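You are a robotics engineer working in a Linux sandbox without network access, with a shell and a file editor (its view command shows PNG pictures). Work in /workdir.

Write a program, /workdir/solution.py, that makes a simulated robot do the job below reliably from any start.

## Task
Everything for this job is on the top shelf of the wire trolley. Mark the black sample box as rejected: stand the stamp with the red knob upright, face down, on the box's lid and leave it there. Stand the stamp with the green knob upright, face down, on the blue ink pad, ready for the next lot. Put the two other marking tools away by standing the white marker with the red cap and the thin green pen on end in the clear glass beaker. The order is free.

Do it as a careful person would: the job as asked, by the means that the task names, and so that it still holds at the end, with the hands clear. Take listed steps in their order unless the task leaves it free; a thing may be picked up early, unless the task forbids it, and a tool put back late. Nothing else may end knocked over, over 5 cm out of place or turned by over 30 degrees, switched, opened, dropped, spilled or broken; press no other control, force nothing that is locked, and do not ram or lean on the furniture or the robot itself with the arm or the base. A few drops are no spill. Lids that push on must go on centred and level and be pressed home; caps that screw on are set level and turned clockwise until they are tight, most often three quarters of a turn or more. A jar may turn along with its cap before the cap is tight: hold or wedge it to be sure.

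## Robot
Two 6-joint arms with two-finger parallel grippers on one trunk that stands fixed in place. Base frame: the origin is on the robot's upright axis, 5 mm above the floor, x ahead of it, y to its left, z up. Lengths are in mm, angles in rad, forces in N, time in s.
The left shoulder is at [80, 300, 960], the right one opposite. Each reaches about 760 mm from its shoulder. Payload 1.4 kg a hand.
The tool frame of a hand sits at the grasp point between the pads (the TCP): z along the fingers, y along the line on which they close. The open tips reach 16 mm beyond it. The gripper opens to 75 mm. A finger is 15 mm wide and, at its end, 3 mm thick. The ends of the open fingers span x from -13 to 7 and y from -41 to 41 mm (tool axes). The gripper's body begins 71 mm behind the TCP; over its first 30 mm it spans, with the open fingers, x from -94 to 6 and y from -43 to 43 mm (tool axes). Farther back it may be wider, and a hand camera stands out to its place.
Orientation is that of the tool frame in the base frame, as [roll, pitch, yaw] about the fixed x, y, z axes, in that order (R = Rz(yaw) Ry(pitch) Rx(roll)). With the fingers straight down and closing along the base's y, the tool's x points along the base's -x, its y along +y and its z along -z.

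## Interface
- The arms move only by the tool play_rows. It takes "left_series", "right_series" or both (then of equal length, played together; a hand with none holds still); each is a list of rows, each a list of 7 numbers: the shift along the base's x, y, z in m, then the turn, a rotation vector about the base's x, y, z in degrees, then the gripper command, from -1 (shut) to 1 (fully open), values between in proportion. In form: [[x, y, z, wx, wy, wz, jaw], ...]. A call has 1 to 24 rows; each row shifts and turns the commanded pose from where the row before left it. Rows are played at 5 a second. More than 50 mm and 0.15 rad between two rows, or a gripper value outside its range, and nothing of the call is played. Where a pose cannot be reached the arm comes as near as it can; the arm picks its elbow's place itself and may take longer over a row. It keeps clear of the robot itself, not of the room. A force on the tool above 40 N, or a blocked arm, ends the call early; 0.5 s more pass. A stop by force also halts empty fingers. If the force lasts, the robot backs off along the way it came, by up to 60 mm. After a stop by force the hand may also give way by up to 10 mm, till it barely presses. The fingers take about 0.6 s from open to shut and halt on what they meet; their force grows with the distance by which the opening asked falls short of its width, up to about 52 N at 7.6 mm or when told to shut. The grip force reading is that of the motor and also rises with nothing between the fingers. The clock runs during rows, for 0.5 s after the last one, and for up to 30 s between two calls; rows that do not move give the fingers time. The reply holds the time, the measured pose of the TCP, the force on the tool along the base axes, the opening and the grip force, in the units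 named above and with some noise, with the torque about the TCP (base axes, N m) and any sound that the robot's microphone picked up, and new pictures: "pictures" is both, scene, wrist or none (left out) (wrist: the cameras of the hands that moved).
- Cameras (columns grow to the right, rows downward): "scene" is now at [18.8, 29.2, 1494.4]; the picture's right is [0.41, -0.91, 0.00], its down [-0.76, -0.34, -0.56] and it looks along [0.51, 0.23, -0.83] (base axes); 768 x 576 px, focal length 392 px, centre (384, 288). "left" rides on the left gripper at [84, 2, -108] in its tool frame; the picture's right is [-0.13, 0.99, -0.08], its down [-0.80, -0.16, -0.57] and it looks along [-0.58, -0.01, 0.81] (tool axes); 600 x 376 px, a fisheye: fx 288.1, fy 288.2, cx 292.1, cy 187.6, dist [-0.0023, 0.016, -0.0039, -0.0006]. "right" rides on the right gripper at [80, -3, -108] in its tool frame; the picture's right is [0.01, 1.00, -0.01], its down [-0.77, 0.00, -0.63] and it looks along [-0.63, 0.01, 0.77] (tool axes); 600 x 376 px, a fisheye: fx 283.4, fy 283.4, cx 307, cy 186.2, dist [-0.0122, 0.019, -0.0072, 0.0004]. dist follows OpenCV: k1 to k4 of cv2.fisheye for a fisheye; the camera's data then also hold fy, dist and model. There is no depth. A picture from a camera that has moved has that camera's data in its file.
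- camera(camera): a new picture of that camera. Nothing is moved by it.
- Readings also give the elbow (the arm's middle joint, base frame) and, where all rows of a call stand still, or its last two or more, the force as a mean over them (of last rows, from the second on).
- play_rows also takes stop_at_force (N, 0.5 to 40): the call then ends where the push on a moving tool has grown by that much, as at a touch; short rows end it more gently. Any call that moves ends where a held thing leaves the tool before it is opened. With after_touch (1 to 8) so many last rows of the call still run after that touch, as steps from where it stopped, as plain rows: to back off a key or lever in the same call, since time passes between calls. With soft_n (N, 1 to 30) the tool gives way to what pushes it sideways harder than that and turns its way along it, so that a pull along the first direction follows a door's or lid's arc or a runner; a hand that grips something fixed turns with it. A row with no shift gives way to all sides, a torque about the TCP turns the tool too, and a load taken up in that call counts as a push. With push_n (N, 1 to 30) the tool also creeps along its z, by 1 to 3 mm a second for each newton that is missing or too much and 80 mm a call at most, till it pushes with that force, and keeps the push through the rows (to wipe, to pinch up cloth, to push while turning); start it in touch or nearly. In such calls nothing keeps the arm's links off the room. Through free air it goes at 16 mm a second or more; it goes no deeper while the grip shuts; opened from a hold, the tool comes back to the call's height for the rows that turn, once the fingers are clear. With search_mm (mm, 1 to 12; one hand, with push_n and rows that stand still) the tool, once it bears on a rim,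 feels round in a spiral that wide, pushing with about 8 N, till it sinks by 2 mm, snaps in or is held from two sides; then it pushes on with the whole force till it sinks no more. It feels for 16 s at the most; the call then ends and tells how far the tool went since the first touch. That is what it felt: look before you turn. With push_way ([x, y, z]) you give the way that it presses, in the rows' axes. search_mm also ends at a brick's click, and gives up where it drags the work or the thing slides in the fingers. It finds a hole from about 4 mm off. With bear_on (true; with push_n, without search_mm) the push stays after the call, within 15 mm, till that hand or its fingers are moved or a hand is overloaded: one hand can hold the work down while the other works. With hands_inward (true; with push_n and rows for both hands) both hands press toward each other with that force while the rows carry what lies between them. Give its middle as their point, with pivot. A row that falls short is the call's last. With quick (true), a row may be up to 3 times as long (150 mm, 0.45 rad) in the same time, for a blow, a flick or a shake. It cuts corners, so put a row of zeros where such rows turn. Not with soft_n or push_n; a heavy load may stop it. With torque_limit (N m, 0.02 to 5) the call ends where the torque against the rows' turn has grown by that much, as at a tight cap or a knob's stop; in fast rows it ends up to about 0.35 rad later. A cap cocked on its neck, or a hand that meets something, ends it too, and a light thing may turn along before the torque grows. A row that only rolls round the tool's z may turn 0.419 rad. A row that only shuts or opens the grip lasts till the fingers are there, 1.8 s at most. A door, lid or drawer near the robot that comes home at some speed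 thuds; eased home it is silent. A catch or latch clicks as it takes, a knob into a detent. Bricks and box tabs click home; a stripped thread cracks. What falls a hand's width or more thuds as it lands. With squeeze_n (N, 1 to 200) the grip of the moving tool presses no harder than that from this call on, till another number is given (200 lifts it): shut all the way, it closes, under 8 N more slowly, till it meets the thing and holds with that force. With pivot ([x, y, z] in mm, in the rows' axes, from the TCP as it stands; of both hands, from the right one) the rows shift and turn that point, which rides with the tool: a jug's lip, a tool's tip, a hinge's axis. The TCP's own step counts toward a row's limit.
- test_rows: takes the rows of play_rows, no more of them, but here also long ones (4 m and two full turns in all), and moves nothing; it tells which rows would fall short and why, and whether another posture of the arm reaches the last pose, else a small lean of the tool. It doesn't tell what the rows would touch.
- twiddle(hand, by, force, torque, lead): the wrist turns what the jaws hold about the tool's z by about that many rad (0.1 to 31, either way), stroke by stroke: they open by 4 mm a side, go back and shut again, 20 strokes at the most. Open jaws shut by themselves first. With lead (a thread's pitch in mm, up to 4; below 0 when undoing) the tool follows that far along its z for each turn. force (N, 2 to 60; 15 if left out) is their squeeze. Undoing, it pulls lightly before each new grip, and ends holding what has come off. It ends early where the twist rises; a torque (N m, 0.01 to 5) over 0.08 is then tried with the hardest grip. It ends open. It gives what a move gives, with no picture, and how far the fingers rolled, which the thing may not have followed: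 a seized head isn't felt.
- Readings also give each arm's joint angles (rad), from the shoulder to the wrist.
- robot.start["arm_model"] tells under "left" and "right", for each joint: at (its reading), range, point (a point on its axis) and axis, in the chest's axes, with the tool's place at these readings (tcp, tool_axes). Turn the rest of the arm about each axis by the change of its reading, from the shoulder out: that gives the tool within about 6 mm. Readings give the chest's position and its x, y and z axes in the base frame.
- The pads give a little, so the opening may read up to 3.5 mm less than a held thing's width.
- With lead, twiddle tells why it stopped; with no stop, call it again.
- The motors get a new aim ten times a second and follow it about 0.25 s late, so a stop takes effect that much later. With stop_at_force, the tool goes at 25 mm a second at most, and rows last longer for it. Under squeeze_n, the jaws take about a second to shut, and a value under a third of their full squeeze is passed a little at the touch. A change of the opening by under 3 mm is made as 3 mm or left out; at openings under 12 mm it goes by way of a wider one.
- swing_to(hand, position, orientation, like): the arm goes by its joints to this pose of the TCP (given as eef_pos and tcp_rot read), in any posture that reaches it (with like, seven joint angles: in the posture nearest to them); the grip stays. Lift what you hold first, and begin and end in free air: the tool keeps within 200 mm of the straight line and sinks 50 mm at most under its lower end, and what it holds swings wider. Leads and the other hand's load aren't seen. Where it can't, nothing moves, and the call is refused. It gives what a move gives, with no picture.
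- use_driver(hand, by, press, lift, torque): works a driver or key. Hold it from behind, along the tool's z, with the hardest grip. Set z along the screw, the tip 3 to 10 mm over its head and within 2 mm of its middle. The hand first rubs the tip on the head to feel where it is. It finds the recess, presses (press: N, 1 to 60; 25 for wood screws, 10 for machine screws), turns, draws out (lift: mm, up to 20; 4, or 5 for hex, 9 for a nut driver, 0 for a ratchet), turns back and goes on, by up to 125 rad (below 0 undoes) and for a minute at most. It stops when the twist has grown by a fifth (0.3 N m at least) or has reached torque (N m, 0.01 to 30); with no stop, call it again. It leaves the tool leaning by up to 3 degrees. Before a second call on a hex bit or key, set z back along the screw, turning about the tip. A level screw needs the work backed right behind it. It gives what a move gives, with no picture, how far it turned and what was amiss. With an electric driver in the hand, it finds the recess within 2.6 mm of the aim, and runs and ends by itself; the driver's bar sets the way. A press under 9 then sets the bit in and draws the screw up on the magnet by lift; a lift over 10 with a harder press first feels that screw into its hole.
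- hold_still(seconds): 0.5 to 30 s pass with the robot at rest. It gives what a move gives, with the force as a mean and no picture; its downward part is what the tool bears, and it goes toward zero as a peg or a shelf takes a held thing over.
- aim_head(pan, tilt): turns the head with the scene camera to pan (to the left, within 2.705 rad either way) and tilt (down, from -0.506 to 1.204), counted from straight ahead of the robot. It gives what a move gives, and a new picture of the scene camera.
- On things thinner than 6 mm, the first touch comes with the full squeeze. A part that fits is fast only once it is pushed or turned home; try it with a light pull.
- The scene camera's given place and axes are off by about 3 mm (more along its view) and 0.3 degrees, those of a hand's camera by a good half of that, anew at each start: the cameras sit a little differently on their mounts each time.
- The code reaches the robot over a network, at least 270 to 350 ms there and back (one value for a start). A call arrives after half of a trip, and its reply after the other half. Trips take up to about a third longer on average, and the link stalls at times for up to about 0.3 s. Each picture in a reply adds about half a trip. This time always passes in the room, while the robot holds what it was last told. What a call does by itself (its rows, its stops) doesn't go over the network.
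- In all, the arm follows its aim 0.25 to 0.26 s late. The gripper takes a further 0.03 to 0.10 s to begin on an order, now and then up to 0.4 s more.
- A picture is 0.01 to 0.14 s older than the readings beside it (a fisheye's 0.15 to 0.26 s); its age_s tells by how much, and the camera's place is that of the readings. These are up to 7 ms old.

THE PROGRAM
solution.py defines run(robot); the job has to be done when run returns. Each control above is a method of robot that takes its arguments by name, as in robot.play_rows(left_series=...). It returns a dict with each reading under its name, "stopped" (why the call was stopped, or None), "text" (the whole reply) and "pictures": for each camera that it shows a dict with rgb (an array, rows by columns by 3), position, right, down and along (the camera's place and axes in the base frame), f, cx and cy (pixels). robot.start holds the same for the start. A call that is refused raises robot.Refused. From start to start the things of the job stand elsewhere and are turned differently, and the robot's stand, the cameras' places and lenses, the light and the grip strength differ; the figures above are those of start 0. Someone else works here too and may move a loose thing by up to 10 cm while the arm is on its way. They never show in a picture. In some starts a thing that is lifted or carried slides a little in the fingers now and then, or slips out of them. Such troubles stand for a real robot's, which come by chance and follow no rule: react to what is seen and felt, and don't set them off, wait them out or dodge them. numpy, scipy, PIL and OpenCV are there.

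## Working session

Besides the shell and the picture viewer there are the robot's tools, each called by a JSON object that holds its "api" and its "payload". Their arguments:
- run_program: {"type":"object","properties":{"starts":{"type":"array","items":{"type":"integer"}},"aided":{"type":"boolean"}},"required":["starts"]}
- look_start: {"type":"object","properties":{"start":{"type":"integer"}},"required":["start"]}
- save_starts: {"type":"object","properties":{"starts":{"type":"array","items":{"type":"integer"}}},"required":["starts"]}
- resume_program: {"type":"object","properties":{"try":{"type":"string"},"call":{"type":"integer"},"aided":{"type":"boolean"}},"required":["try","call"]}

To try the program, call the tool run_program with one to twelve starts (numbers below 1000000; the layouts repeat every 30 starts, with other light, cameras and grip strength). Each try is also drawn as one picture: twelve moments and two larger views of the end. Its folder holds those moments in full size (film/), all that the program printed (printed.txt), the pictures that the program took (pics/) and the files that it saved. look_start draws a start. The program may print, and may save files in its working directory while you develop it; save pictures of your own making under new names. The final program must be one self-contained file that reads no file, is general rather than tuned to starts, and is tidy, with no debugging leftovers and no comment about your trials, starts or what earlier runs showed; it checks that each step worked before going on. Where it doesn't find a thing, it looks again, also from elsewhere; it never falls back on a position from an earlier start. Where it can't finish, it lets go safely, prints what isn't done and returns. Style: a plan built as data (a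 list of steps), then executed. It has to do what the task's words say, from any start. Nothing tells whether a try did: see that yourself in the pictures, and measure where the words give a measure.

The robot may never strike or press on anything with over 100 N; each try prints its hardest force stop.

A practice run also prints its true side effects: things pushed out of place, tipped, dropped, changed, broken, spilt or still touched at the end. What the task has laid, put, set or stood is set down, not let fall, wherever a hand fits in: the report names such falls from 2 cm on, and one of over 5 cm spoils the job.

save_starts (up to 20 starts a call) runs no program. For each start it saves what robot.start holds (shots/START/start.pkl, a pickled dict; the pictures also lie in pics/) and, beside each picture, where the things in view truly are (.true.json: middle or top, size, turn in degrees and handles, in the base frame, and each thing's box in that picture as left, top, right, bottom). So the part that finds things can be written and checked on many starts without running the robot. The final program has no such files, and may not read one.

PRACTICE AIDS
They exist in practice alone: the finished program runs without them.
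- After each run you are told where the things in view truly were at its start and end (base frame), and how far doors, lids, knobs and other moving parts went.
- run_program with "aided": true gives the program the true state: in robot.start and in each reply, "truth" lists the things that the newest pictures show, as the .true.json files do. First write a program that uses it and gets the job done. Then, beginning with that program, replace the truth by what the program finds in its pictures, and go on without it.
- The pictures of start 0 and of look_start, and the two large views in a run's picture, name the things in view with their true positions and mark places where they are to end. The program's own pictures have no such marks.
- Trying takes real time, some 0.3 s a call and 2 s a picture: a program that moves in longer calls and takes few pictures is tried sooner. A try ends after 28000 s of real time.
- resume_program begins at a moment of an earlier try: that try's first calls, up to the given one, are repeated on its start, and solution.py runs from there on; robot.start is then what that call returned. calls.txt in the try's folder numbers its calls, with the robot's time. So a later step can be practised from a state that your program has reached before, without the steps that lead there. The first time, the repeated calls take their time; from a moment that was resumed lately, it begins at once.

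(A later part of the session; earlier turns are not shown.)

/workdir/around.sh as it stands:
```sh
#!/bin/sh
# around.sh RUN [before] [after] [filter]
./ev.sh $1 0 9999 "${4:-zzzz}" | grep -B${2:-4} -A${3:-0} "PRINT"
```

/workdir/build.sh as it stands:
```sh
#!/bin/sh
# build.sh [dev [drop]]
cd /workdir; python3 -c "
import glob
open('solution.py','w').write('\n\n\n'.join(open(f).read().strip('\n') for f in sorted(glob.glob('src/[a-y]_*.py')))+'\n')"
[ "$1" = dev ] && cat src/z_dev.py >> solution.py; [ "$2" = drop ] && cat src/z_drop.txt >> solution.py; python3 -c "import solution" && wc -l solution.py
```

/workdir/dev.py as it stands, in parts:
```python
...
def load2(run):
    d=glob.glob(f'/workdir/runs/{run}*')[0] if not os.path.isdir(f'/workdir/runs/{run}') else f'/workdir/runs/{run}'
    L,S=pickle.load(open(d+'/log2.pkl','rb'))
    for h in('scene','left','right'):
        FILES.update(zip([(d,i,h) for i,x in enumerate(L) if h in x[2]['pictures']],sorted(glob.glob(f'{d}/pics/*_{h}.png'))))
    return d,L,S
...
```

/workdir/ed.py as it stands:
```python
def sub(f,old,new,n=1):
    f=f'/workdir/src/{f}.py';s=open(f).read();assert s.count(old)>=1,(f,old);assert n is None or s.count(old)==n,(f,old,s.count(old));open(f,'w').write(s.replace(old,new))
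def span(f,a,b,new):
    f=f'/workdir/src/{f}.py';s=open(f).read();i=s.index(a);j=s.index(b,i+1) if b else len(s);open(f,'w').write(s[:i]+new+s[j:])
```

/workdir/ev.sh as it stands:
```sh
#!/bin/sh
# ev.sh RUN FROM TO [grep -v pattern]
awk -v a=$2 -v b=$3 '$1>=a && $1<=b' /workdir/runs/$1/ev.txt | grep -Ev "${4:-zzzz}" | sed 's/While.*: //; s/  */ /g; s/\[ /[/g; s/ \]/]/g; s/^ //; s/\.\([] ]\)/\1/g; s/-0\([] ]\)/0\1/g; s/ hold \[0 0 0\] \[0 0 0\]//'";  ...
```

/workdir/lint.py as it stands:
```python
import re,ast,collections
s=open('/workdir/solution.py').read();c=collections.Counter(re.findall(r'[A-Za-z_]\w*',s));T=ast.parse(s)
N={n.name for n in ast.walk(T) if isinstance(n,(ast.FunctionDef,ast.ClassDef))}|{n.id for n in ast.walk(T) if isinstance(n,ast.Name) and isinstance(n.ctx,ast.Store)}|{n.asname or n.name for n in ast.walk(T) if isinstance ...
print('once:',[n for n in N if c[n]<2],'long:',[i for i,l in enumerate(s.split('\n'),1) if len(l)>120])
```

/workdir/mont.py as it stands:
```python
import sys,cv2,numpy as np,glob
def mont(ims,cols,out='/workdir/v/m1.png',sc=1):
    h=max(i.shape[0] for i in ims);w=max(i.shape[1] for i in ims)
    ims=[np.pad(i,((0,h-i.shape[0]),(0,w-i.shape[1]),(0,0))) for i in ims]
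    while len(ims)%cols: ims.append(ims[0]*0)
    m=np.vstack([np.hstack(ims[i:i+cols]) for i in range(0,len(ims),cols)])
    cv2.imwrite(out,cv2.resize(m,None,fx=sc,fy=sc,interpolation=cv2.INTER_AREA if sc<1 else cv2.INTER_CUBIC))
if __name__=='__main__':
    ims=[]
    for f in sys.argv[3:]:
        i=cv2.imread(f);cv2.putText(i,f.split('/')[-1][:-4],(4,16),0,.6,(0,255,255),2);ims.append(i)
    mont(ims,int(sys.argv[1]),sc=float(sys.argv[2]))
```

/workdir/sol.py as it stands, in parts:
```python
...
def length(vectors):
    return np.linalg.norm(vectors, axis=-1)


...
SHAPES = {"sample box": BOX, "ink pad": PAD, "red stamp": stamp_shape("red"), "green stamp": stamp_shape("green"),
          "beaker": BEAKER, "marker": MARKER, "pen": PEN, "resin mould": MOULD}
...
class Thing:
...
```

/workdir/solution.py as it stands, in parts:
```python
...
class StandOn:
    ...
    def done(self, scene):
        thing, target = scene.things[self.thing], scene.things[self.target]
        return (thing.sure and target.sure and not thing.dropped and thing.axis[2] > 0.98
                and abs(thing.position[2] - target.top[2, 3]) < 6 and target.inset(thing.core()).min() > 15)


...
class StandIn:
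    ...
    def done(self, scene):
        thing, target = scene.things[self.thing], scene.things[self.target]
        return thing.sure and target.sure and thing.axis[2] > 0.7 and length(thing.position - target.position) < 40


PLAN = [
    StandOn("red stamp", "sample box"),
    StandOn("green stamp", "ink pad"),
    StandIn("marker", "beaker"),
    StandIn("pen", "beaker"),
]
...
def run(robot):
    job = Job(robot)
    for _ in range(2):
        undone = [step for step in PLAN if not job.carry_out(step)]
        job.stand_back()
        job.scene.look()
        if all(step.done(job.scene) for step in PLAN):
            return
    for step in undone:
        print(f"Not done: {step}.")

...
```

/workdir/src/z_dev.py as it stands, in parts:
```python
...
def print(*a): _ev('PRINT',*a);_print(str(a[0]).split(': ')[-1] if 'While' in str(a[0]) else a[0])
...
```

{"api": "run_program", "payload": {"starts": [110,111,112,113,114,115,116,117,118,119,120,121]}}

```text
start 110: the program ran to its end; ended at 393 s after 206 calls; force stops 0; side effects: none; picture: runs/016_start110/film.png
truly, at the start (base frame, mm): reject stamp middle [472.0, -4.0, 645.0], turned 5.0 degrees; sample box middle [317.0, 140.0, 622.0], turned 5.0 degrees; pass stamp middle [467.0, 126.0, 631.0], turned 5.0 degrees; ink pad middle [472.0, -4.0, 601.0], turned 5.0 degrees; marker pen middle [302.0, -30.0, 603.0], turned 5.0 degrees; lab beaker middle [475.0, -144.0, 641.0], turned 5.0 degrees; pen middle [356.0, -148.0, 599.0], turned 5.0 degrees; filled resin mould middle [484.0, 226.0, 607.0], turned 5.0 degrees
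truly, at the end (base frame, mm): reject stamp middle [316.0, 139.0, 687.0], turned 6.0 degrees; sample box middle [317.0, 140.0, 622.0], turned 5.0 degrees; pass stamp middle [469.0, -5.0, 645.0], turned 5.0 degrees; ink pad middle [471.0, -5.0, 601.0], turned 5.0 degrees; marker pen middle [490.0, -154.0, 664.0], turned -41.0 degrees; lab beaker middle [478.0, -144.0, 641.0], turned 4.0 degrees; pen middle [498.0, -141.0, 664.0], turned -41.0 degrees; filled resin mould middle [484.0, 226.0, 607.0], turned 5.0 degrees
the pen is no longer where it was.

start 111: the program ran to its end; ended at 356 s after 196 calls; force stops 0; side effects: none; picture: runs/016_start111/film.png
truly, at the start (base frame, mm): reject stamp middle [560.0, -11.0, 627.0], turned 5.0 degrees; sample box middle [406.0, 134.0, 603.0], turned 5.0 degrees; pass stamp middle [556.0, 119.0, 613.0], turned 5.0 degrees; ink pad middle [560.0, -11.0, 583.0], turned 5.0 degrees; marker pen middle [391.0, -36.0, 585.0], turned 5.0 degrees; lab beaker middle [562.0, -151.0, 624.0], turned 5.0 degrees; pen middle [444.0, -155.0, 581.0], turned 5.0 degrees
truly, at the end (base frame, mm): reject stamp middle [401.0, 132.0, 667.0], turned 17.0 degrees; sample box middle [406.0, 134.0, 603.0], turned 5.0 degrees; pass stamp middle [562.0, -14.0, 627.0], turned 3.0 degrees; ink pad middle [561.0, -12.0, 583.0], turned 5.0 degrees; marker pen middle [579.0, -158.0, 647.0], turned -32.0 degrees; lab beaker middle [563.0, -151.0, 624.0], turned 5.0 degrees; pen middle [572.0, -145.0, 642.0], turned 9.0 degrees
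truly, parts that move: bake oven door latch turns from 0 (shut) to 90 (open) degrees: 0 at the start, 0 to 0 on the way, 0 at the end; bake oven door turns from 0 (shut) to 100 (open) degrees: 0 at the start, 0 to 0 on the way, 0 at the end

start 112: the program ran to its end; ended at 350 s after 194 calls; force stops 0; side effects: none; picture: runs/016_start112/film.png
truly, at the start (base frame, mm): reject stamp middle [578.0, -10.0, 643.0], turned 5.0 degrees; sample box middle [425.0, 138.0, 621.0], turned 5.0 degrees; pass stamp middle [576.0, 120.0, 629.0], turned 5.0 degrees; ink pad middle [578.0, -10.0, 599.0], turned 5.0 degrees; marker pen middle [408.0, -33.0, 601.0], turned 5.0 degrees; lab beaker middle [579.0, -150.0, 639.0], turned 5.0 degrees; pen middle [461.0, -152.0, 597.0], turned 5.0 degrees; filled resin mould middle [594.0, 221.0, 605.0], turned 5.0 degrees
truly, at the end (base frame, mm): reject stamp middle [424.0, 137.0, 686.0], turned 35.0 degrees; sample box middle [425.0, 138.0, 621.0], turned 5.0 degrees; pass stamp middle [579.0, -12.0, 643.0], turned 5.0 degrees; ink pad middle [578.0, -10.0, 599.0], turned 5.0 degrees; marker pen middle [591.0, -154.0, 660.0], turned -30.0 degrees; lab beaker middle [580.0, -150.0, 639.0], turned 5.0 degrees; pen middle [579.0, -155.0, 663.0], turned 24.0 degrees
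truly, parts that move: bake oven door latch turns from 0 (shut) to 90 (open) degrees: 0 at the start, 0 to 0 on the way, 0 at the end; bake oven door turns from 0 (shut) to 100 (open) degrees: 0 at the start, 0 to 0 on the way, 0 at the end

start 113: the program ran to its end; ended at 345 s after 193 calls; force stops 0; side effects: none; picture: runs/016_start113/film.png
truly, at the start (base frame, mm): reject stamp middle [545.0, -57.0, 640.0], turned -7.0 degrees; sample box middle [423.0, 117.0, 618.0], turned -7.0 degrees; pass stamp middle [567.0, 71.0, 626.0], turned -7.0 degrees; ink pad middle [545.0, -57.0, 596.0], turned -7.0 degrees; marker pen middle [374.0, -47.0, 598.0], turned -7.0 degrees; lab beaker middle [518.0, -194.0, 636.0], turned -7.0 degrees; pen middle [402.0, -173.0, 594.0], turned -7.0 degrees; filled resin mould middle [605.0, 166.0, 602.0], turned -7.0 degrees
truly, at the end (base frame, mm): reject stamp middle [422.0, 115.0, 683.0], turned 15.0 degrees; sample box middle [423.0, 117.0, 618.0], turned -7.0 degrees; pass stamp middle [547.0, -59.0, 640.0], turned -7.0 degrees; ink pad middle [545.0, -57.0, 596.0], turned -7.0 degrees; marker pen middle [536.0, -202.0, 659.0], turned -55.0 degrees; lab beaker middle [524.0, -193.0, 636.0], turned -7.0 degrees; pen middle [535.0, -184.0, 655.0], turned -5.0 degrees
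truly, parts that move: bake oven door turns from 0 (shut) to 100 (open) degrees: 0 at the start, 0 to 0 on the way, 0 at the end; bake oven door latch turns from 0 (shut) to 90 (open) degrees: 0 at the start, 0 to 0 on the way, 0 at the end

start 114: the program ran to its end; ended at 431 s after 245 calls; force stops 0; side effects: none; picture: runs/016_start114/film.png
truly, at the start (base frame, mm): reject stamp middle [573.0, 12.0, 638.0], turned 5.0 degrees; sample box middle [420.0, 159.0, 615.0], turned 5.0 degrees; pass stamp middle [570.0, 142.0, 624.0], turned 5.0 degrees; ink pad middle [573.0, 12.0, 594.0], turned 5.0 degrees; marker pen middle [403.0, -12.0, 596.0], turned 5.0 degrees; lab beaker middle [574.0, -128.0, 635.0], turned 5.0 degrees; pen middle [456.0, -131.0, 592.0], turned 5.0 degrees; filled resin mould middle [588.0, 242.0, 600.0], turned 5.0 degrees
truly, at the end (base frame, mm): reject stamp middle [419.0, 159.0, 680.0], turned 4.0 degrees; sample box middle [420.0, 159.0, 615.0], turned 5.0 degrees; pass stamp middle [574.0, 10.0, 638.0], turned 6.0 degrees; ink pad middle [573.0, 12.0, 594.0], turned 5.0 degrees; marker pen middle [589.0, -123.0, 658.0], turned 19.0 degrees; lab beaker middle [575.0, -128.0, 635.0], turned 5.0 degrees; pen middle [585.0, -138.0, 653.0], turned 0.0 degrees
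truly, parts that move: bake oven door latch turns from 0 (shut) to 90 (open) degrees: 0 at the start, 0 to 0 on the way, 0 at the end; bake oven door turns from 0 (shut) to 100 (open) degrees: 0 at the start, 0 to 0 on the way, 0 at the end
the marker is no longer where it was.

start 115: the program ran to its end; ended at 357 s after 199 calls; force stops 0; side effects: none; picture: runs/016_start115/film.png
truly, at the start (base frame, mm): reject stamp middle [524.0, -12.0, 629.0], turned -3.0 degrees; sample box middle [391.0, 154.0, 607.0], turned -3.0 degrees; pass stamp middle [538.0, 117.0, 615.0], turned -3.0 degrees; ink pad middle [524.0, -12.0, 585.0], turned -3.0 degrees; marker pen middle [352.0, -13.0, 587.0], turned -3.0 degrees; lab beaker middle [506.0, -151.0, 626.0], turned -3.0 degrees; pen middle [389.0, -138.0, 583.0], turned -3.0 degrees; filled resin mould middle [569.0, 214.0, 591.0], turned -3.0 degrees
truly, at the end (base frame, mm): reject stamp middle [395.0, 152.0, 673.0], turned 7.0 degrees; sample box middle [391.0, 154.0, 607.0], turned -3.0 degrees; pass stamp middle [525.0, -12.0, 629.0], turned -2.0 degrees; ink pad middle [523.0, -13.0, 585.0], turned -3.0 degrees; marker pen middle [520.0, -161.0, 649.0], turned -36.0 degrees; lab beaker middle [507.0, -151.0, 626.0], turned -3.0 degrees; pen middle [513.0, -141.0, 644.0], turned 28.0 degrees
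truly, parts that move: bake oven door latch turns from 0 (shut) to 90 (open) degrees: 0 at the start, 0 to 0 on the way, 0 at the end; bake oven door turns from 0 (shut) to 100 (open) degrees: 0 at the start, 0 to 0 on the way, 0 at the end

start 116: the program ran to its end; ended at 334 s after 183 calls; force stops 0; side effects: none; picture: runs/016_start116/film.png
truly, at the start (base frame, mm): reject stamp middle [614.0, 36.0, 636.0], turned -1.0 degrees; sample box middle [477.0, 198.0, 614.0], turned -1.0 degrees; pass stamp middle [625.0, 166.0, 622.0], turned -1.0 degrees; ink pad middle [614.0, 36.0, 592.0], turned -1.0 degrees; marker pen middle [443.0, 31.0, 594.0], turned -1.0 degrees; lab beaker middle [600.0, -103.0, 633.0], turned -1.0 degrees; pen middle [483.0, -93.0, 590.0], turned -1.0 degrees
truly, at the end (base frame, mm): reject stamp middle [476.0, 199.0, 680.0], turned 18.0 degrees; sample box middle [477.0, 198.0, 614.0], turned -1.0 degrees; pass stamp middle [617.0, 36.0, 636.0], turned -2.0 degrees; ink pad middle [614.0, 36.0, 592.0], turned -1.0 degrees; marker pen middle [609.0, -120.0, 657.0], turned -55.0 degrees; lab beaker middle [601.0, -103.0, 633.0], turned -2.0 degrees; pen middle [611.0, -99.0, 651.0], turned -13.0 degrees
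truly, parts that move: bake oven door turns from 0 (shut) to 100 (open) degrees: 0 at the start, 0 to 0 on the way, 0 at the end; bake oven door latch turns from 0 (shut) to 90 (open) degrees: 0 at the start, 0 to 0 on the way, 0 at the end
the pen slipped out of the fingers.

start 117: the program ran to its end; ended at 436 s after 236 calls; force stops 0; side effects: none; picture: runs/016_start117/film.png
truly, at the start (base frame, mm): reject stamp middle [563.0, 9.0, 646.0], turned 5.0 degrees; sample box middle [409.0, 154.0, 623.0], turned 5.0 degrees; pass stamp middle [559.0, 139.0, 632.0], turned 5.0 degrees; ink pad middle [563.0, 9.0, 602.0], turned 5.0 degrees; marker pen middle [394.0, -16.0, 604.0], turned 5.0 degrees; lab beaker middle [566.0, -131.0, 642.0], turned 5.0 degrees; pen middle [448.0, -135.0, 600.0], turned 5.0 degrees; filled resin mould middle [576.0, 239.0, 608.0], turned 5.0 degrees
truly, at the end (base frame, mm): reject stamp middle [409.0, 154.0, 688.0], turned 16.0 degrees; sample box middle [409.0, 154.0, 623.0], turned 5.0 degrees; pass stamp middle [565.0, 5.0, 646.0], turned 5.0 degrees; ink pad middle [563.0, 8.0, 602.0], turned 5.0 degrees; marker pen middle [584.0, -125.0, 665.0], turned 18.0 degrees; lab beaker middle [571.0, -130.0, 642.0], turned 4.0 degrees; pen middle [577.0, -114.0, 664.0], turned 20.0 degrees
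truly, parts that move: bake oven door turns from 0 (shut) to 100 (open) degrees: 0 at the start, 0 to 0 on the way, 0 at the end; bake oven door latch turns from 0 (shut) to 90 (open) degrees: 0 at the start, 0 to 0 on the way, 0 at the end
the marker is no longer where it was.

start 118: the program ran to its end; ended at 340 s after 185 calls; force stops 0; side effects: none; picture: runs/016_start118/film.png
truly, at the start (base frame, mm): reject stamp middle [591.0, -55.0, 633.0], turned -1.0 degrees; sample box middle [454.0, 107.0, 611.0], turned -1.0 degrees; pass stamp middle [602.0, 74.0, 619.0], turned -1.0 degrees; ink pad middle [591.0, -55.0, 589.0], turned -1.0 degrees; marker pen middle [420.0, -61.0, 591.0], turned -1.0 degrees; lab beaker middle [577.0, -195.0, 630.0], turned -1.0 degrees; pen middle [459.0, -185.0, 587.0], turned -1.0 degrees
truly, at the end (base frame, mm): reject stamp middle [452.0, 104.0, 677.0], turned 19.0 degrees; sample box middle [454.0, 107.0, 611.0], turned -1.0 degrees; pass stamp middle [590.0, -56.0, 633.0], turned -3.0 degrees; ink pad middle [591.0, -55.0, 589.0], turned -1.0 degrees; marker pen middle [596.0, -182.0, 653.0], turned 62.0 degrees; lab beaker middle [584.0, -193.0, 630.0], turned -2.0 degrees; pen middle [594.0, -201.0, 648.0], turned -1.0 degrees

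start 119: the program ran to its end; ended at 366 s after 206 calls; force stops 0; side effects: none; picture: runs/016_start119/film.png
truly, at the start (base frame, mm): reject stamp middle [613.0, 157.0, 629.0], turned 1.0 degrees; sample box middle [469.0, 313.0, 605.0], turned 1.0 degrees; pass stamp middle [618.0, 287.0, 615.0], turned 1.0 degrees; ink pad middle [613.0, 157.0, 585.0], turned 1.0 degrees; marker pen middle [442.0, 144.0, 587.0], turned 1.0 degrees; lab beaker middle [606.0, 17.0, 626.0], turned 1.0 degrees; pen middle [487.0, 22.0, 583.0], turned 1.0 degrees; filled resin mould middle [642.0, 386.0, 591.0], turned 1.0 degrees
truly, at the end (base frame, mm): reject stamp middle [467.0, 314.0, 669.0], turned 21.0 degrees; sample box middle [469.0, 313.0, 605.0], turned 1.0 degrees; pass stamp middle [615.0, 155.0, 629.0], turned 2.0 degrees; ink pad middle [614.0, 157.0, 585.0], turned 1.0 degrees; marker pen middle [617.0, 6.0, 649.0], turned -52.0 degrees; lab beaker middle [607.0, 18.0, 626.0], turned 2.0 degrees; pen middle [615.0, 27.0, 644.0], turned 17.0 degrees
truly, parts that move: bake oven door turns from 0 (shut) to 100 (open) degrees: 0 at the start, 0 to 0 on the way, 0 at the end; bake oven door latch turns from 0 (shut) to 90 (open) degrees: 0 at the start, 0 to 0 on the way, 0 at the end
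the green stamp is no longer where it was.

start 120: the program ran to its end; ended at 343 s after 189 calls; force stops 0; side effects: none; picture: runs/016_start120/film.png
truly, at the start (base frame, mm): reject stamp middle [565.0, 140.0, 631.0], turned -2.0 degrees; sample box middle [431.0, 305.0, 608.0], turned -2.0 degrees; pass stamp middle [578.0, 270.0, 617.0], turned -2.0 degrees; ink pad middle [565.0, 140.0, 587.0], turned -2.0 degrees; marker pen middle [394.0, 137.0, 589.0], turned -2.0 degrees; lab beaker middle [549.0, 1.0, 627.0], turned -2.0 degrees; pen middle [432.0, 13.0, 585.0], turned -2.0 degrees; filled resin mould middle [608.0, 367.0, 593.0], turned -2.0 degrees
truly, at the end (base frame, mm): reject stamp middle [427.0, 305.0, 674.0], turned 18.0 degrees; sample box middle [431.0, 305.0, 608.0], turned -2.0 degrees; pass stamp middle [565.0, 139.0, 631.0], turned -2.0 degrees; ink pad middle [565.0, 140.0, 587.0], turned -2.0 degrees; marker pen middle [567.0, -3.0, 650.0], turned -4.0 degrees; lab beaker middle [550.0, 1.0, 627.0], turned -2.0 degrees; pen middle [561.0, 12.0, 646.0], turned 0.0 degrees
truly, parts that move: bake oven door turns from 0 (shut) to 100 (open) degrees: 0 at the start, 0 to 0 on the way, 0 at the end; bake oven door latch turns from 0 (shut) to 90 (open) degrees: 0 at the start, 0 to 0 on the way, 0 at the end

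start 121: the program ran to its end; ended at 334 s after 188 calls; force stops 0; side effects: none; picture: runs/016_start121/film.png
truly, at the start (base frame, mm): reject stamp middle [610.0, 25.0, 644.0], turned 2.0 degrees; sample box middle [465.0, 180.0, 619.0], turned 2.0 degrees; pass stamp middle [614.0, 155.0, 630.0], turned 2.0 degrees; ink pad middle [610.0, 25.0, 600.0], turned 2.0 degrees; marker pen middle [439.0, 11.0, 602.0], turned 2.0 degrees; lab beaker middle [603.0, -115.0, 640.0], turned 2.0 degrees; pen middle [485.0, -111.0, 598.0], turned 2.0 degrees
truly, at the end (base frame, mm): reject stamp middle [466.0, 181.0, 683.0], turned 1.0 degrees; sample box middle [465.0, 180.0, 619.0], turned 2.0 degrees; pass stamp middle [609.0, 26.0, 644.0], turned 1.0 degrees; ink pad middle [609.0, 25.0, 600.0], turned 2.0 degrees; marker pen middle [616.0, -127.0, 664.0], turned -47.0 degrees; lab beaker middle [604.0, -115.0, 640.0], turned 1.0 degrees; pen middle [616.0, -110.0, 658.0], turned -11.0 degrees
truly, parts that move: bake oven door turns from 0 (shut) to 100 (open) degrees: 0 at the start, 0 to 0 on the way, 0 at the end; bake oven door latch turns from 0 (shut) to 90 (open) degrees: 0 at the start, 0 to 0 on the way, 0 at the end
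the pen is no longer where it was.
```

```bash
cd /workdir; ./around.sh 016_start116 12 8 look; for s in 110 114 117 119 121; do echo == $s; ./around.sh 016_start$s 4 3 'look|settle'; done; python3 - <<'E'
from dev import *
for s,n in ((110,'pen'),(114,'marker'),(117,'marker'),(119,'green stamp'),(121,'pen')):
    d,L,S=load2('016_start%d'%s);last=None;o=[]
    for x in S:
        if x[1]=='scene' and x[4][n][0] is not None:
            m=Thing(n,SHAPES[n],*x[4][n]).middle
            if last is not None and length(m-last)>8 and abs(m[2]-last[2])<2: o.append((x[0],(m-last).round().tolist()))
            last=m
    print(s,n,o)
E
grep -h ODD runs/016_*/ev.txt | cut -c1-150
```

```text
119 travel l [290 370 970] y0 t0
120 fingers r 34 33.8
121 travel r [477 -87 667] y-1 t15
122 fix r [0.3 -4.9 -5.3] [-0.5 -0.4 -0.1]
124 settle 1 [0 0.2 -0.7] [0.1 -0.2 0]
126 fix r [0.3 -0.4 -0.2] [0.1 0.1 0]
128 settle 1 [1.3 1 0.1] [0.2 -0.3 -0.2]
130 touch 2 1.0 [-0.9 -0.2]
131 fingers r 0 8.7
133 fix r [0.4 0.1 -2] [0.2 0.3 0] hold [-0.2 -2 1.7] [-0.2 0.6 -0.8]
134 SET_DOWN 
135 ODD stopped in row 9 (right hand): the held thing left the tool; the commanded pose is now the measured one []
135 PRINT the pen slipped out of the fingers.
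136 travel r [290 -370 970] y0 t0
137 INSPECT [426.59367416 -158.23139331 585]
138 travel r [471 -204 797] y0 t-10
139 fix r [1.5 0.3 6.9] [0.5 -0.8 0]
140 PICK_UP 
141 fingers r 34 33.8
142 travel r [466 -172 666] y-18 t-4
143 fix r [0.9 -1.4 -4.3] [0 -0.5 0]
== 110
155 travel r [290 -370 970] y0 t0
156 fingers l 34 34.3
157 travel l [344 -104 679] y46 t-14
158 fix l [0.1 -2.3 -4.1] [0.1 -0.3 0.9]
159 PRINT the pen is no longer where it was.
159 PICK_UP 
160 fingers l 34 34.3
161 travel l [368 -34 679] y49 t9
== 114
81 fingers l 42 42.1
82 travel l [450 0 667] y4 t9
83 fix l [3.6 0.6 -3.5] [-0.2 -0.1 0.5]
87 fix l [1.4 1.5 -0.8] [0 -0.3 -0.1]
88 PRINT the marker is no longer where it was.
88 PICK_UP 
90 travel l [290 370 970] y0 t0
91 fingers r 42 42.1
== 117
74 fingers l 42 42.0
75 travel l [441 -14 675] y5 t10
76 fix l [-2.1 -1.8 0.2] [-0.7 -1.7 0]
80 fix l [-1.5 -2.1 1.2] [0.1 0 -0.4]
81 PRINT the marker is no longer where it was.
81 PICK_UP 
82 fingers l 42 42.0
83 travel l [337 29 675] y9 t29
== 119
98 sight [5.5 3.1 -5.9] [0 0 0]
101 fix l [0.1 0.4 -0.2] [-0.1 0 0.1]
102 fix r [-0.5 0.7 -0.3] [0 -0.1 0]
103 sight [0.5 1.1 -1.8] [0 0 0]
103 PRINT the green stamp is no longer where it was.
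103 SET_DOWN 
104 travel r [458 -170 960] y0 t9
105 fix l [0 0 0] [0 0 0]
== 121
109 fingers r 34 34.1
110 travel r [483 -113 671] y1 t15
111 fix r [-3.2 -7.2 -3.4] [0.4 1.6 -0.4]
115 fix r [-1.5 -0.3 -1.9] [0.1 -0.5 0]
116 PRINT the pen is no longer where it was.
116 PICK_UP 
117 fingers r 34 34.1
118 travel r [476 -64 671] y-1 t10
110 pen [(159, [27.0, 70.0, 0.0]), (203, [8.0, -12.0, 1.0])]
114 marker [(88, [-24.0, -108.0, 0.0]), (168, [9.0, 3.0, -1.0])]
117 marker [(81, [2.0, 56.0, 0.0]), (161, [10.0, 1.0, -1.0])]
119 green stamp []
121 pen [(116, [-6.0, 48.0, -0.0])]
135 ODD stopped in row 9 (right hand): the held thing left the tool; the commanded pose is now the measured one []
```

```bash
cd /workdir && python3 - <<'E'
from ed import *
sub('h_job','''    for step in undone:
        print(f"Not done: {step}.")''','''    for step in PLAN:
        if not step.done(job.scene):
            print(f"Not done: {step}." if step in undone else f"Not confirmed at the end: {step}.")''')
E
./build.sh && python3 lint.py && grep -nE "open\(|pickle|truth|import os|start [0-9]|TODO|debug" solution.py; grep -n "print(" solution.py; tail -16 solution.py; md5sum solution.py
```

```text
1504 solution.py
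once: [] long: []
1315:        print(f"While trying to {purpose}: {setback}.")
1486:                print(f"While trying to {step}: {setback}.")
1504:            print(f"Not done: {step}." if step in undone else f"Not confirmed at the end: {step}.")
        for arm in scene.arms:
            self.lay_aside(arm)
        return False


def run(robot):
    job = Job(robot)
    for _ in range(2):
        undone = [step for step in PLAN if not job.carry_out(step)]
        job.stand_back()
        job.scene.look()
        if all(step.done(job.scene) for step in PLAN):
            return
    for step in PLAN:
        if not step.done(job.scene):
            print(f"Not done: {step}." if step in undone else f"Not confirmed at the end: {step}.")
f56503e4381b12dd07c478c9f5a3eb48  solution.py
```

{"api": "run_program", "payload": {"starts": [122,123,124,125,126,127,128,129,130,131,133,139]}}

```text
start 122: the program ran to its end; ended at 554 s after 289 calls; force stops 0; side effects: none; picture: runs/017_start122/film.png
truly, at the start (base frame, mm): reject stamp middle [556.0, 35.0, 640.0], turned 4.0 degrees; sample box middle [403.0, 183.0, 617.0], turned 4.0 degrees; pass stamp middle [554.0, 165.0, 626.0], turned 4.0 degrees; ink pad middle [556.0, 35.0, 596.0], turned 4.0 degrees; marker pen middle [386.0, 12.0, 598.0], turned 4.0 degrees; lab beaker middle [556.0, -105.0, 636.0], turned 4.0 degrees; pen middle [437.0, -107.0, 594.0], turned 4.0 degrees; filled resin mould middle [572.0, 265.0, 602.0], turned 4.0 degrees
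truly, at the end (base frame, mm): reject stamp middle [402.0, 183.0, 683.0], turned 14.0 degrees; sample box middle [404.0, 183.0, 617.0], turned 4.0 degrees; pass stamp middle [573.0, 34.0, 640.0], turned 5.0 degrees; ink pad middle [567.0, 33.0, 596.0], turned 4.0 degrees; marker pen middle [573.0, -112.0, 659.0], turned -19.0 degrees; lab beaker middle [557.0, -106.0, 636.0], turned 4.0 degrees; pen middle [564.0, -96.0, 654.0], turned 16.0 degrees
truly, parts that move: bake oven door latch turns from 0 (shut) to 90 (open) degrees: 0 at the start, 0 to 0 on the way, 0 at the end; bake oven door turns from 0 (shut) to 100 (open) degrees: 0 at the start, 0 to 0 on the way, 0 at the end
While trying to stand the marker in the beaker: the marker is no longer where it was.
While trying to stand the marker in the beaker: the marker slipped out of the fingers.
While trying to stand the pen in the beaker: the pen slipped out of the fingers.

start 123: the program ran to its end; ended at 510 s after 259 calls; force stops 0; side effects: none; picture: runs/017_start123/film.png
truly, at the start (base frame, mm): reject stamp middle [553.0, 99.0, 633.0], turned 0.0 degrees; sample box middle [414.0, 259.0, 611.0], turned 0.0 degrees; pass stamp middle [562.0, 228.0, 619.0], turned 0.0 degrees; ink pad middle [553.0, 99.0, 589.0], turned 0.0 degrees; marker pen middle [382.0, 90.0, 591.0], turned 0.0 degrees; lab beaker middle [542.0, -41.0, 630.0], turned 0.0 degrees; pen middle [424.0, -33.0, 587.0], turned 0.0 degrees; filled resin mould middle [589.0, 327.0, 595.0], turned 0.0 degrees
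truly, at the end (base frame, mm): reject stamp middle [416.0, 259.0, 676.0], turned 20.0 degrees; sample box middle [414.0, 259.0, 611.0], turned 0.0 degrees; pass stamp middle [555.0, 98.0, 633.0], turned -2.0 degrees; ink pad middle [553.0, 99.0, 589.0], turned 0.0 degrees; marker pen middle [549.0, -53.0, 653.0], turned -57.0 degrees; lab beaker middle [543.0, -38.0, 630.0], turned -2.0 degrees; pen middle [559.0, -38.0, 649.0], turned -53.0 degrees
truly, parts that move: bake oven door turns from 0 (shut) to 100 (open) degrees: 0 at the start, 0 to 0 on the way, 0 at the end; bake oven door latch turns from 0 (shut) to 90 (open) degrees: 0 at the start, 0 to 0 on the way, 0 at the end
While trying to stand the marker in the beaker: the marker slipped out of the fingers.
While trying to stand the pen in the beaker: the pen is no longer where it was.

start 124: the program ran to its end; ended at 350 s after 196 calls; force stops 0; side effects: none; picture: runs/017_start124/film.png
truly, at the start (base frame, mm): reject stamp middle [621.0, 37.0, 626.0], turned -2.0 degrees; sample box middle [486.0, 201.0, 601.0], turned -2.0 degrees; pass stamp middle [633.0, 167.0, 612.0], turned -2.0 degrees; ink pad middle [621.0, 37.0, 582.0], turned -2.0 degrees; marker pen middle [450.0, 34.0, 584.0], turned -2.0 degrees; lab beaker middle [606.0, -102.0, 622.0], turned -2.0 degrees; pen middle [488.0, -90.0, 580.0], turned -2.0 degrees
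truly, at the end (base frame, mm): reject stamp middle [485.0, 202.0, 665.0], turned 7.0 degrees; sample box middle [486.0, 201.0, 601.0], turned -2.0 degrees; pass stamp middle [627.0, 34.0, 626.0], turned 10.0 degrees; ink pad middle [621.0, 37.0, 582.0], turned -2.0 degrees; marker pen middle [627.0, -115.0, 646.0], turned -54.0 degrees; lab beaker middle [612.0, -104.0, 622.0], turned -3.0 degrees; pen middle [621.0, -99.0, 640.0], turned 14.0 degrees
truly, parts that move: bake oven door turns from 0 (shut) to 100 (open) degrees: 0 at the start, 0 to 0 on the way, 0 at the end; bake oven door latch turns from 0 (shut) to 90 (open) degrees: 0 at the start, 0 to 0 on the way, 0 at the end

start 125: the program ran to its end; ended at 333 s after 184 calls; force stops 0; side effects: none; picture: runs/017_start125/film.png
truly, at the start (base frame, mm): reject stamp middle [579.0, -66.0, 631.0], turned -3.0 degrees; sample box middle [446.0, 99.0, 609.0], turned -3.0 degrees; pass stamp middle [593.0, 63.0, 617.0], turned -3.0 degrees; ink pad middle [579.0, -66.0, 587.0], turned -3.0 degrees; marker pen middle [408.0, -68.0, 589.0], turned -3.0 degrees; lab beaker middle [562.0, -206.0, 628.0], turned -3.0 degrees; pen middle [444.0, -193.0, 585.0], turned -3.0 degrees
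truly, at the end (base frame, mm): reject stamp middle [446.0, 98.0, 675.0], turned 18.0 degrees; sample box middle [446.0, 99.0, 609.0], turned -3.0 degrees; pass stamp middle [581.0, -67.0, 631.0], turned -2.0 degrees; ink pad middle [580.0, -67.0, 587.0], turned -3.0 degrees; marker pen middle [576.0, -214.0, 650.0], turned -39.0 degrees; lab beaker middle [564.0, -205.0, 628.0], turned -3.0 degrees; pen middle [562.0, -192.0, 647.0], turned 52.0 degrees
truly, parts that move: bake oven door latch turns from 0 (shut) to 90 (open) degrees: 0 at the start, 0 to 0 on the way, 0 at the end; bake oven door turns from 0 (shut) to 100 (open) degrees: 0 at the start, 0 to 0 on the way, 0 at the end
While trying to stand the pen in the beaker: the pen is no longer where it was.

start 126: the program ran to its end; ended at 606 s after 319 calls; force stops 0; side effects: none; picture: runs/017_start126/film.png
truly, at the start (base frame, mm): reject stamp middle [552.0, 216.0, 642.0], turned 5.0 degrees; sample box middle [399.0, 362.0, 617.0], turned 5.0 degrees; pass stamp middle [549.0, 346.0, 628.0], turned 5.0 degrees; ink pad middle [552.0, 216.0, 598.0], turned 5.0 degrees; marker pen middle [383.0, 192.0, 600.0], turned 5.0 degrees; lab beaker middle [554.0, 76.0, 638.0], turned 5.0 degrees; pen middle [436.0, 73.0, 596.0], turned 5.0 degrees; filled resin mould middle [566.0, 447.0, 604.0], turned 5.0 degrees
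truly, at the end (base frame, mm): reject stamp middle [400.0, 362.0, 680.0], turned 35.0 degrees; sample box middle [399.0, 362.0, 617.0], turned 5.0 degrees; pass stamp middle [553.0, 215.0, 642.0], turned -173.0 degrees; ink pad middle [553.0, 217.0, 598.0], turned 5.0 degrees; marker pen middle [561.0, 81.0, 658.0], turned 32.0 degrees; lab beaker middle [555.0, 75.0, 638.0], turned 5.0 degrees; pen middle [570.0, 68.0, 658.0], turned 32.0 degrees
truly, parts that move: bake oven door turns from 0 (shut) to 100 (open) degrees: 0 at the start, 0 to 0 on the way, 0 at the end; bake oven door latch turns from 0 (shut) to 90 (open) degrees: 0 at the start, 0 to 0 on the way, 0 at the end
While trying to stand the green stamp on the ink pad: the green stamp slipped out of the fingers.
While trying to stand the green stamp on the ink pad: something is in the hand's way.
While trying to stand the green stamp on the ink pad: something is in the hand's way.
While trying to stand the marker in the beaker: the marker slipped out of the fingers.

start 127: the program ran to its end; ended at 397 s after 218 calls; force stops 0; side effects: none; picture: runs/017_start127/film.png
truly, at the start (base frame, mm): reject stamp middle [452.0, 65.0, 628.0], turned 6.0 degrees; sample box middle [294.0, 208.0, 604.0], turned 6.0 degrees; pass stamp middle [445.0, 195.0, 614.0], turned 6.0 degrees; ink pad middle [452.0, 65.0, 584.0], turned 6.0 degrees; marker pen middle [283.0, 37.0, 586.0], turned 6.0 degrees; lab beaker middle [457.0, -75.0, 625.0], turned 6.0 degrees; pen middle [339.0, -81.0, 582.0], turned 6.0 degrees; filled resin mould middle [460.0, 296.0, 590.0], turned 6.0 degrees
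truly, at the end (base frame, mm): reject stamp middle [294.0, 207.0, 668.0], turned -4.0 degrees; sample box middle [294.0, 208.0, 604.0], turned 6.0 degrees; pass stamp middle [454.0, 64.0, 628.0], turned 6.0 degrees; ink pad middle [452.0, 65.0, 584.0], turned 6.0 degrees; marker pen middle [487.0, -85.0, 647.0], turned -45.0 degrees; lab beaker middle [473.0, -77.0, 625.0], turned 6.0 degrees; pen middle [474.0, -65.0, 642.0], turned 49.0 degrees; filled resin mould middle [460.0, 296.0, 590.0], turned 6.0 degrees
While trying to stand the marker in the beaker: the marker is no longer where it was.
While trying to stand the marker in the beaker: the beaker is no longer where it was.
While trying to stand the marker in the beaker: the beaker is no longer where it was.
While trying to stand the pen in the beaker: the marker is no longer where it was.

start 128: the program ran to its end; ended at 354 s after 201 calls; force stops 0; side effects: none; picture: runs/017_start128/film.png
truly, at the start (base frame, mm): reject stamp middle [591.0, 39.0, 629.0], turned 2.0 degrees; sample box middle [444.0, 192.0, 606.0], turned 2.0 degrees; pass stamp middle [593.0, 169.0, 615.0], turned 2.0 degrees; ink pad middle [591.0, 39.0, 585.0], turned 2.0 degrees; marker pen middle [420.0, 22.0, 587.0], turned 2.0 degrees; lab beaker middle [586.0, -101.0, 626.0], turned 2.0 degrees; pen middle [468.0, -99.0, 583.0], turned 2.0 degrees
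truly, at the end (base frame, mm): reject stamp middle [442.0, 193.0, 670.0], turned 12.0 degrees; sample box middle [444.0, 192.0, 606.0], turned 2.0 degrees; pass stamp middle [593.0, 36.0, 629.0], turned 2.0 degrees; ink pad middle [591.0, 39.0, 585.0], turned 2.0 degrees; marker pen middle [598.0, -113.0, 649.0], turned -44.0 degrees; lab beaker middle [587.0, -102.0, 626.0], turned 2.0 degrees; pen middle [595.0, -91.0, 644.0], turned 13.0 degrees
truly, parts that move: bake oven door turns from 0 (shut) to 100 (open) degrees: 0 at the start, 0 to 0 on the way, 0 at the end; bake oven door latch turns from 0 (shut) to 90 (open) degrees: 0 at the start, 0 to 0 on the way, 0 at the end

start 129: the program ran to its end; ended at 360 s after 202 calls; force stops 0; side effects: none; picture: runs/017_start129/film.png
truly, at the start (base frame, mm): reject stamp middle [584.0, 194.0, 635.0], turned 6.0 degrees; sample box middle [428.0, 338.0, 611.0], turned 6.0 degrees; pass stamp middle [578.0, 324.0, 621.0], turned 6.0 degrees; ink pad middle [584.0, 194.0, 591.0], turned 6.0 degrees; marker pen middle [414.0, 167.0, 593.0], turned 6.0 degrees; lab beaker middle [587.0, 54.0, 631.0], turned 6.0 degrees; pen middle [469.0, 49.0, 589.0], turned 6.0 degrees
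truly, at the end (base frame, mm): reject stamp middle [425.0, 337.0, 676.0], turned 26.0 degrees; sample box middle [428.0, 338.0, 611.0], turned 6.0 degrees; pass stamp middle [585.0, 191.0, 635.0], turned 5.0 degrees; ink pad middle [583.0, 194.0, 591.0], turned 6.0 degrees; marker pen middle [602.0, 55.0, 654.0], turned 18.0 degrees; lab beaker middle [586.0, 53.0, 631.0], turned 7.0 degrees; pen middle [597.0, 42.0, 649.0], turned -3.0 degrees
truly, parts that move: bake oven door turns from 0 (shut) to 100 (open) degrees: 0 at the start, 0 to 0 on the way, 0 at the end; bake oven door latch turns from 0 (shut) to 90 (open) degrees: 0 at the start, 0 to 0 on the way, 0 at the end

start 130: the program ran to its end; ended at 354 s after 192 calls; force stops 0; side effects: none; picture: runs/017_start130/film.png
truly, at the start (base frame, mm): reject stamp middle [590.0, 118.0, 634.0], turned 3.0 degrees; sample box middle [443.0, 271.0, 609.0], turned 3.0 degrees; pass stamp middle [592.0, 248.0, 620.0], turned 3.0 degrees; ink pad middle [590.0, 118.0, 590.0], turned 3.0 degrees; marker pen middle [420.0, 101.0, 592.0], turned 3.0 degrees; lab beaker middle [586.0, -22.0, 631.0], turned 3.0 degrees; pen middle [468.0, -20.0, 588.0], turned 3.0 degrees; filled resin mould middle [614.0, 348.0, 596.0], turned 3.0 degrees
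truly, at the end (base frame, mm): reject stamp middle [439.0, 271.0, 673.0], turned 22.0 degrees; sample box middle [443.0, 271.0, 609.0], turned 3.0 degrees; pass stamp middle [592.0, 118.0, 634.0], turned 2.0 degrees; ink pad middle [590.0, 118.0, 590.0], turned 3.0 degrees; marker pen middle [603.0, -29.0, 654.0], turned -5.0 degrees; lab beaker middle [587.0, -22.0, 631.0], turned 3.0 degrees; pen middle [592.0, -39.0, 652.0], turned -27.0 degrees
truly, parts that move: bake oven door turns from 0 (shut) to 100 (open) degrees: 0 at the start, 0 to 0 on the way, 0 at the end; bake oven door latch turns from 0 (shut) to 90 (open) degrees: 0 at the start, 0 to 0 on the way, 0 at the end

start 131: the program ran to its end; ended at 510 s after 271 calls; force stops 0; side effects: none; picture: runs/017_start131/film.png
truly, at the start (base frame, mm): reject stamp middle [477.0, 67.0, 641.0], turned 6.0 degrees; sample box middle [322.0, 211.0, 619.0], turned 6.0 degrees; pass stamp middle [473.0, 197.0, 627.0], turned 6.0 degrees; ink pad middle [477.0, 67.0, 597.0], turned 6.0 degrees; marker pen middle [308.0, 40.0, 599.0], turned 6.0 degrees; lab beaker middle [481.0, -73.0, 638.0], turned 6.0 degrees; pen middle [363.0, -78.0, 595.0], turned 6.0 degrees; filled resin mould middle [489.0, 297.0, 603.0], turned 6.0 degrees
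truly, at the end (base frame, mm): reject stamp middle [320.0, 212.0, 685.0], turned 6.0 degrees; sample box middle [322.0, 211.0, 619.0], turned 6.0 degrees; pass stamp middle [478.0, 67.0, 641.0], turned 5.0 degrees; ink pad middle [477.0, 66.0, 597.0], turned 6.0 degrees; marker pen middle [497.0, -82.0, 661.0], turned -21.0 degrees; lab beaker middle [481.0, -74.0, 638.0], turned 6.0 degrees; pen middle [489.0, -66.0, 656.0], turned 24.0 degrees; filled resin mould middle [489.0, 297.0, 603.0], turned 6.0 degrees
truly, parts that move: bake oven door turns from 0 (shut) to 100 (open) degrees: 0 at the start, 0 to 0 on the way, 0 at the end; bake oven door latch turns from 0 (shut) to 90 (open) degrees: 0 at the start, 0 to 0 on the way, 0 at the end
While trying to stand the pen in the beaker: the pen is no longer where it was.
While trying to stand the pen in the beaker: the fingers missed the pen.

start 133: the program ran to its end; ended at 446 s after 241 calls; force stops 0; side effects: none; picture: runs/017_start133/film.png
truly, at the start (base frame, mm): reject stamp middle [505.0, -62.0, 633.0], turned -2.0 degrees; sample box middle [370.0, 102.0, 610.0], turned -2.0 degrees; pass stamp middle [517.0, 68.0, 619.0], turned -2.0 degrees; ink pad middle [505.0, -62.0, 589.0], turned -2.0 degrees; marker pen middle [334.0, -65.0, 591.0], turned -2.0 degrees; lab beaker middle [489.0, -201.0, 629.0], turned -2.0 degrees; pen middle [372.0, -189.0, 587.0], turned -2.0 degrees; filled resin mould middle [547.0, 165.0, 595.0], turned -2.0 degrees
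truly, at the end (base frame, mm): reject stamp middle [367.0, 98.0, 676.0], turned 30.0 degrees; sample box middle [370.0, 102.0, 610.0], turned -2.0 degrees; pass stamp middle [506.0, -63.0, 633.0], turned -2.0 degrees; ink pad middle [504.0, -62.0, 589.0], turned -2.0 degrees; marker pen middle [504.0, -203.0, 649.0], turned -36.0 degrees; lab beaker middle [498.0, -197.0, 629.0], turned -3.0 degrees; pen middle [513.0, -193.0, 648.0], turned -37.0 degrees
truly, parts that move: bake oven door turns from 0 (shut) to 100 (open) degrees: 0 at the start, 0 to 0 on the way, 0 at the end; bake oven door latch turns from 0 (shut) to 90 (open) degrees: 0 at the start, 0 to 0 on the way, 0 at the end
While trying to stand the marker in the beaker: the marker is no longer where it was.
While trying to stand the marker in the beaker: the marker slipped out of the fingers.

start 139: the program ran to its end; ended at 345 s after 201 calls; force stops 0; side effects: none; picture: runs/017_start139/film.png
truly, at the start (base frame, mm): reject stamp middle [633.0, -79.0, 628.0], turned -3.0 degrees; sample box middle [501.0, 88.0, 604.0], turned -3.0 degrees; pass stamp middle [648.0, 50.0, 614.0], turned -3.0 degrees; ink pad middle [633.0, -79.0, 584.0], turned -3.0 degrees; marker pen middle [462.0, -79.0, 586.0], turned -3.0 degrees; lab beaker middle [615.0, -218.0, 624.0], turned -3.0 degrees; pen middle [497.0, -204.0, 582.0], turned -3.0 degrees
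truly, at the end (base frame, mm): reject stamp middle [500.0, 87.0, 669.0], turned 18.0 degrees; sample box middle [501.0, 88.0, 604.0], turned -3.0 degrees; pass stamp middle [632.0, -79.0, 628.0], turned -2.0 degrees; ink pad middle [634.0, -78.0, 584.0], turned -3.0 degrees; marker pen middle [629.0, -206.0, 647.0], turned 59.0 degrees; lab beaker middle [618.0, -217.0, 624.0], turned -3.0 degrees; pen middle [626.0, -227.0, 643.0], turned -7.0 degrees
truly, parts that move: bake oven door latch turns from 0 (shut) to 90 (open) degrees: 0 at the start, 0 to 0 on the way, 0 at the end; bake oven door turns from 0 (shut) to 100 (open) degrees: 0 at the start, 0 to 0 on the way, 0 at the end
While trying to stand the red stamp on the sample box: the pen is no longer where it was.
```

```bash
cd /workdir; head -12 runs/017_start122/calls.txt | cut -c1-220; for s in 122 123 126 133; do echo == $s; grep -n -i -B4 "left the tool" runs/017_start$s/calls.txt | cut -c1-200; done; ls runs/017_start122/pics | head -8; cat runs/017_start122/printed.txt
```

```text
1 3.4 s play_rows
2 6.7 s play_rows
3 8.3 s aim_head
4 8.7 s camera
5 11.9 s camera
6 20.8 s play_rows
7 21.1 s camera
8 21.7 s camera
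9 30.0 s play_rows
10 32.0 s play_rows
11 37.8 s play_rows
12 38.1 s camera
== 122
== 123
== 126
== 133
000_left.json
000_left.png
000_right.json
000_right.png
000_scene.json
000_scene.png
004_scene.json
004_scene.png
While trying to stand the marker in the beaker: the marker is no longer where it was.
While trying to stand the marker in the beaker: the marker slipped out of the fingers.
While trying to stand the pen in the beaker: the pen slipped out of the fingers.
```

View /workdir/runs/017_start126/film.png

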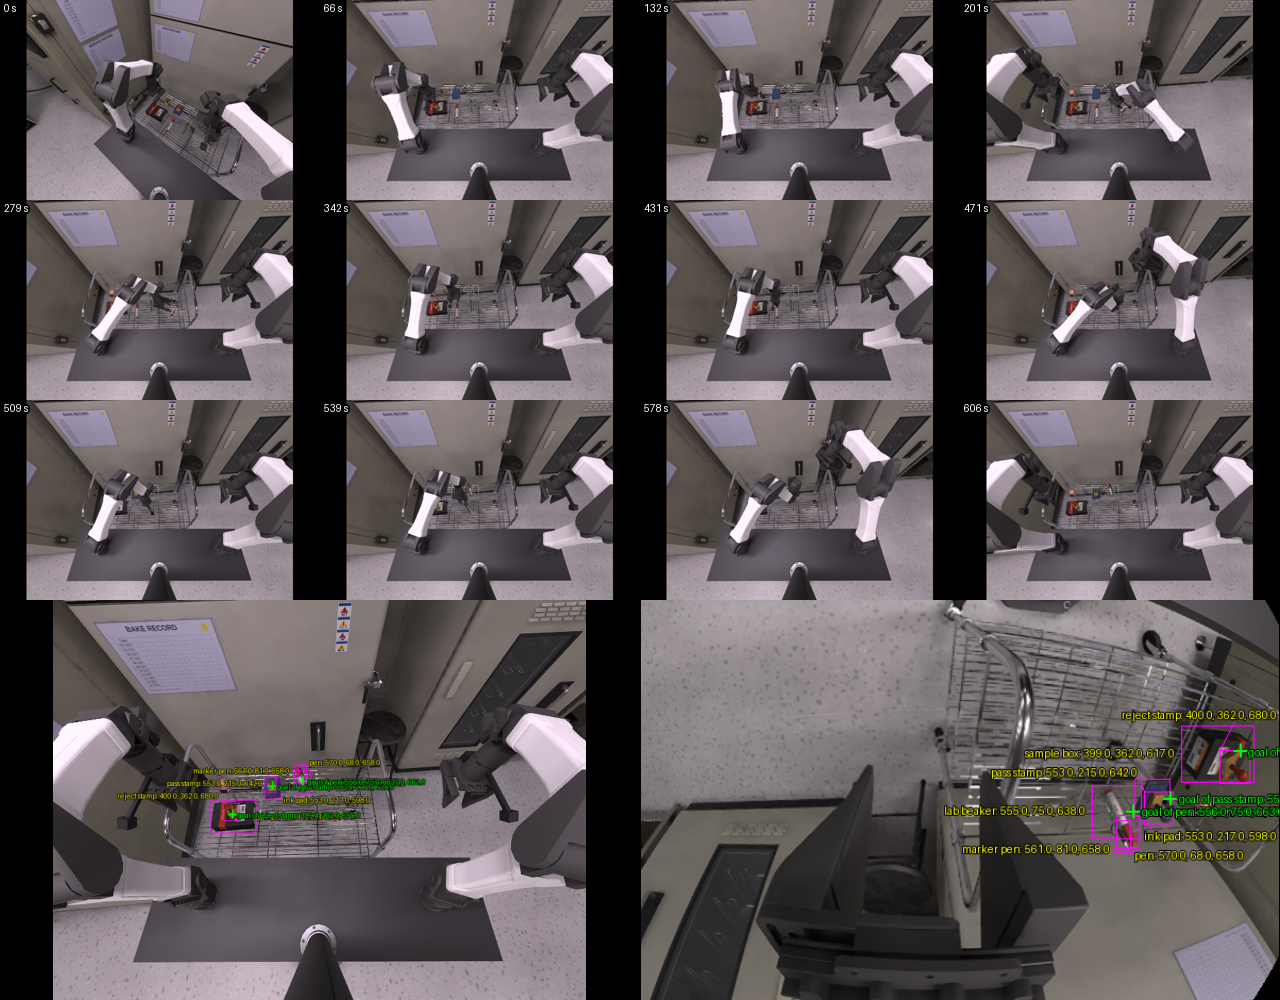

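```bash
cd /workdir && cp solution.py final_017.txt && ./build.sh dev
```

```text
1562 solution.py
```

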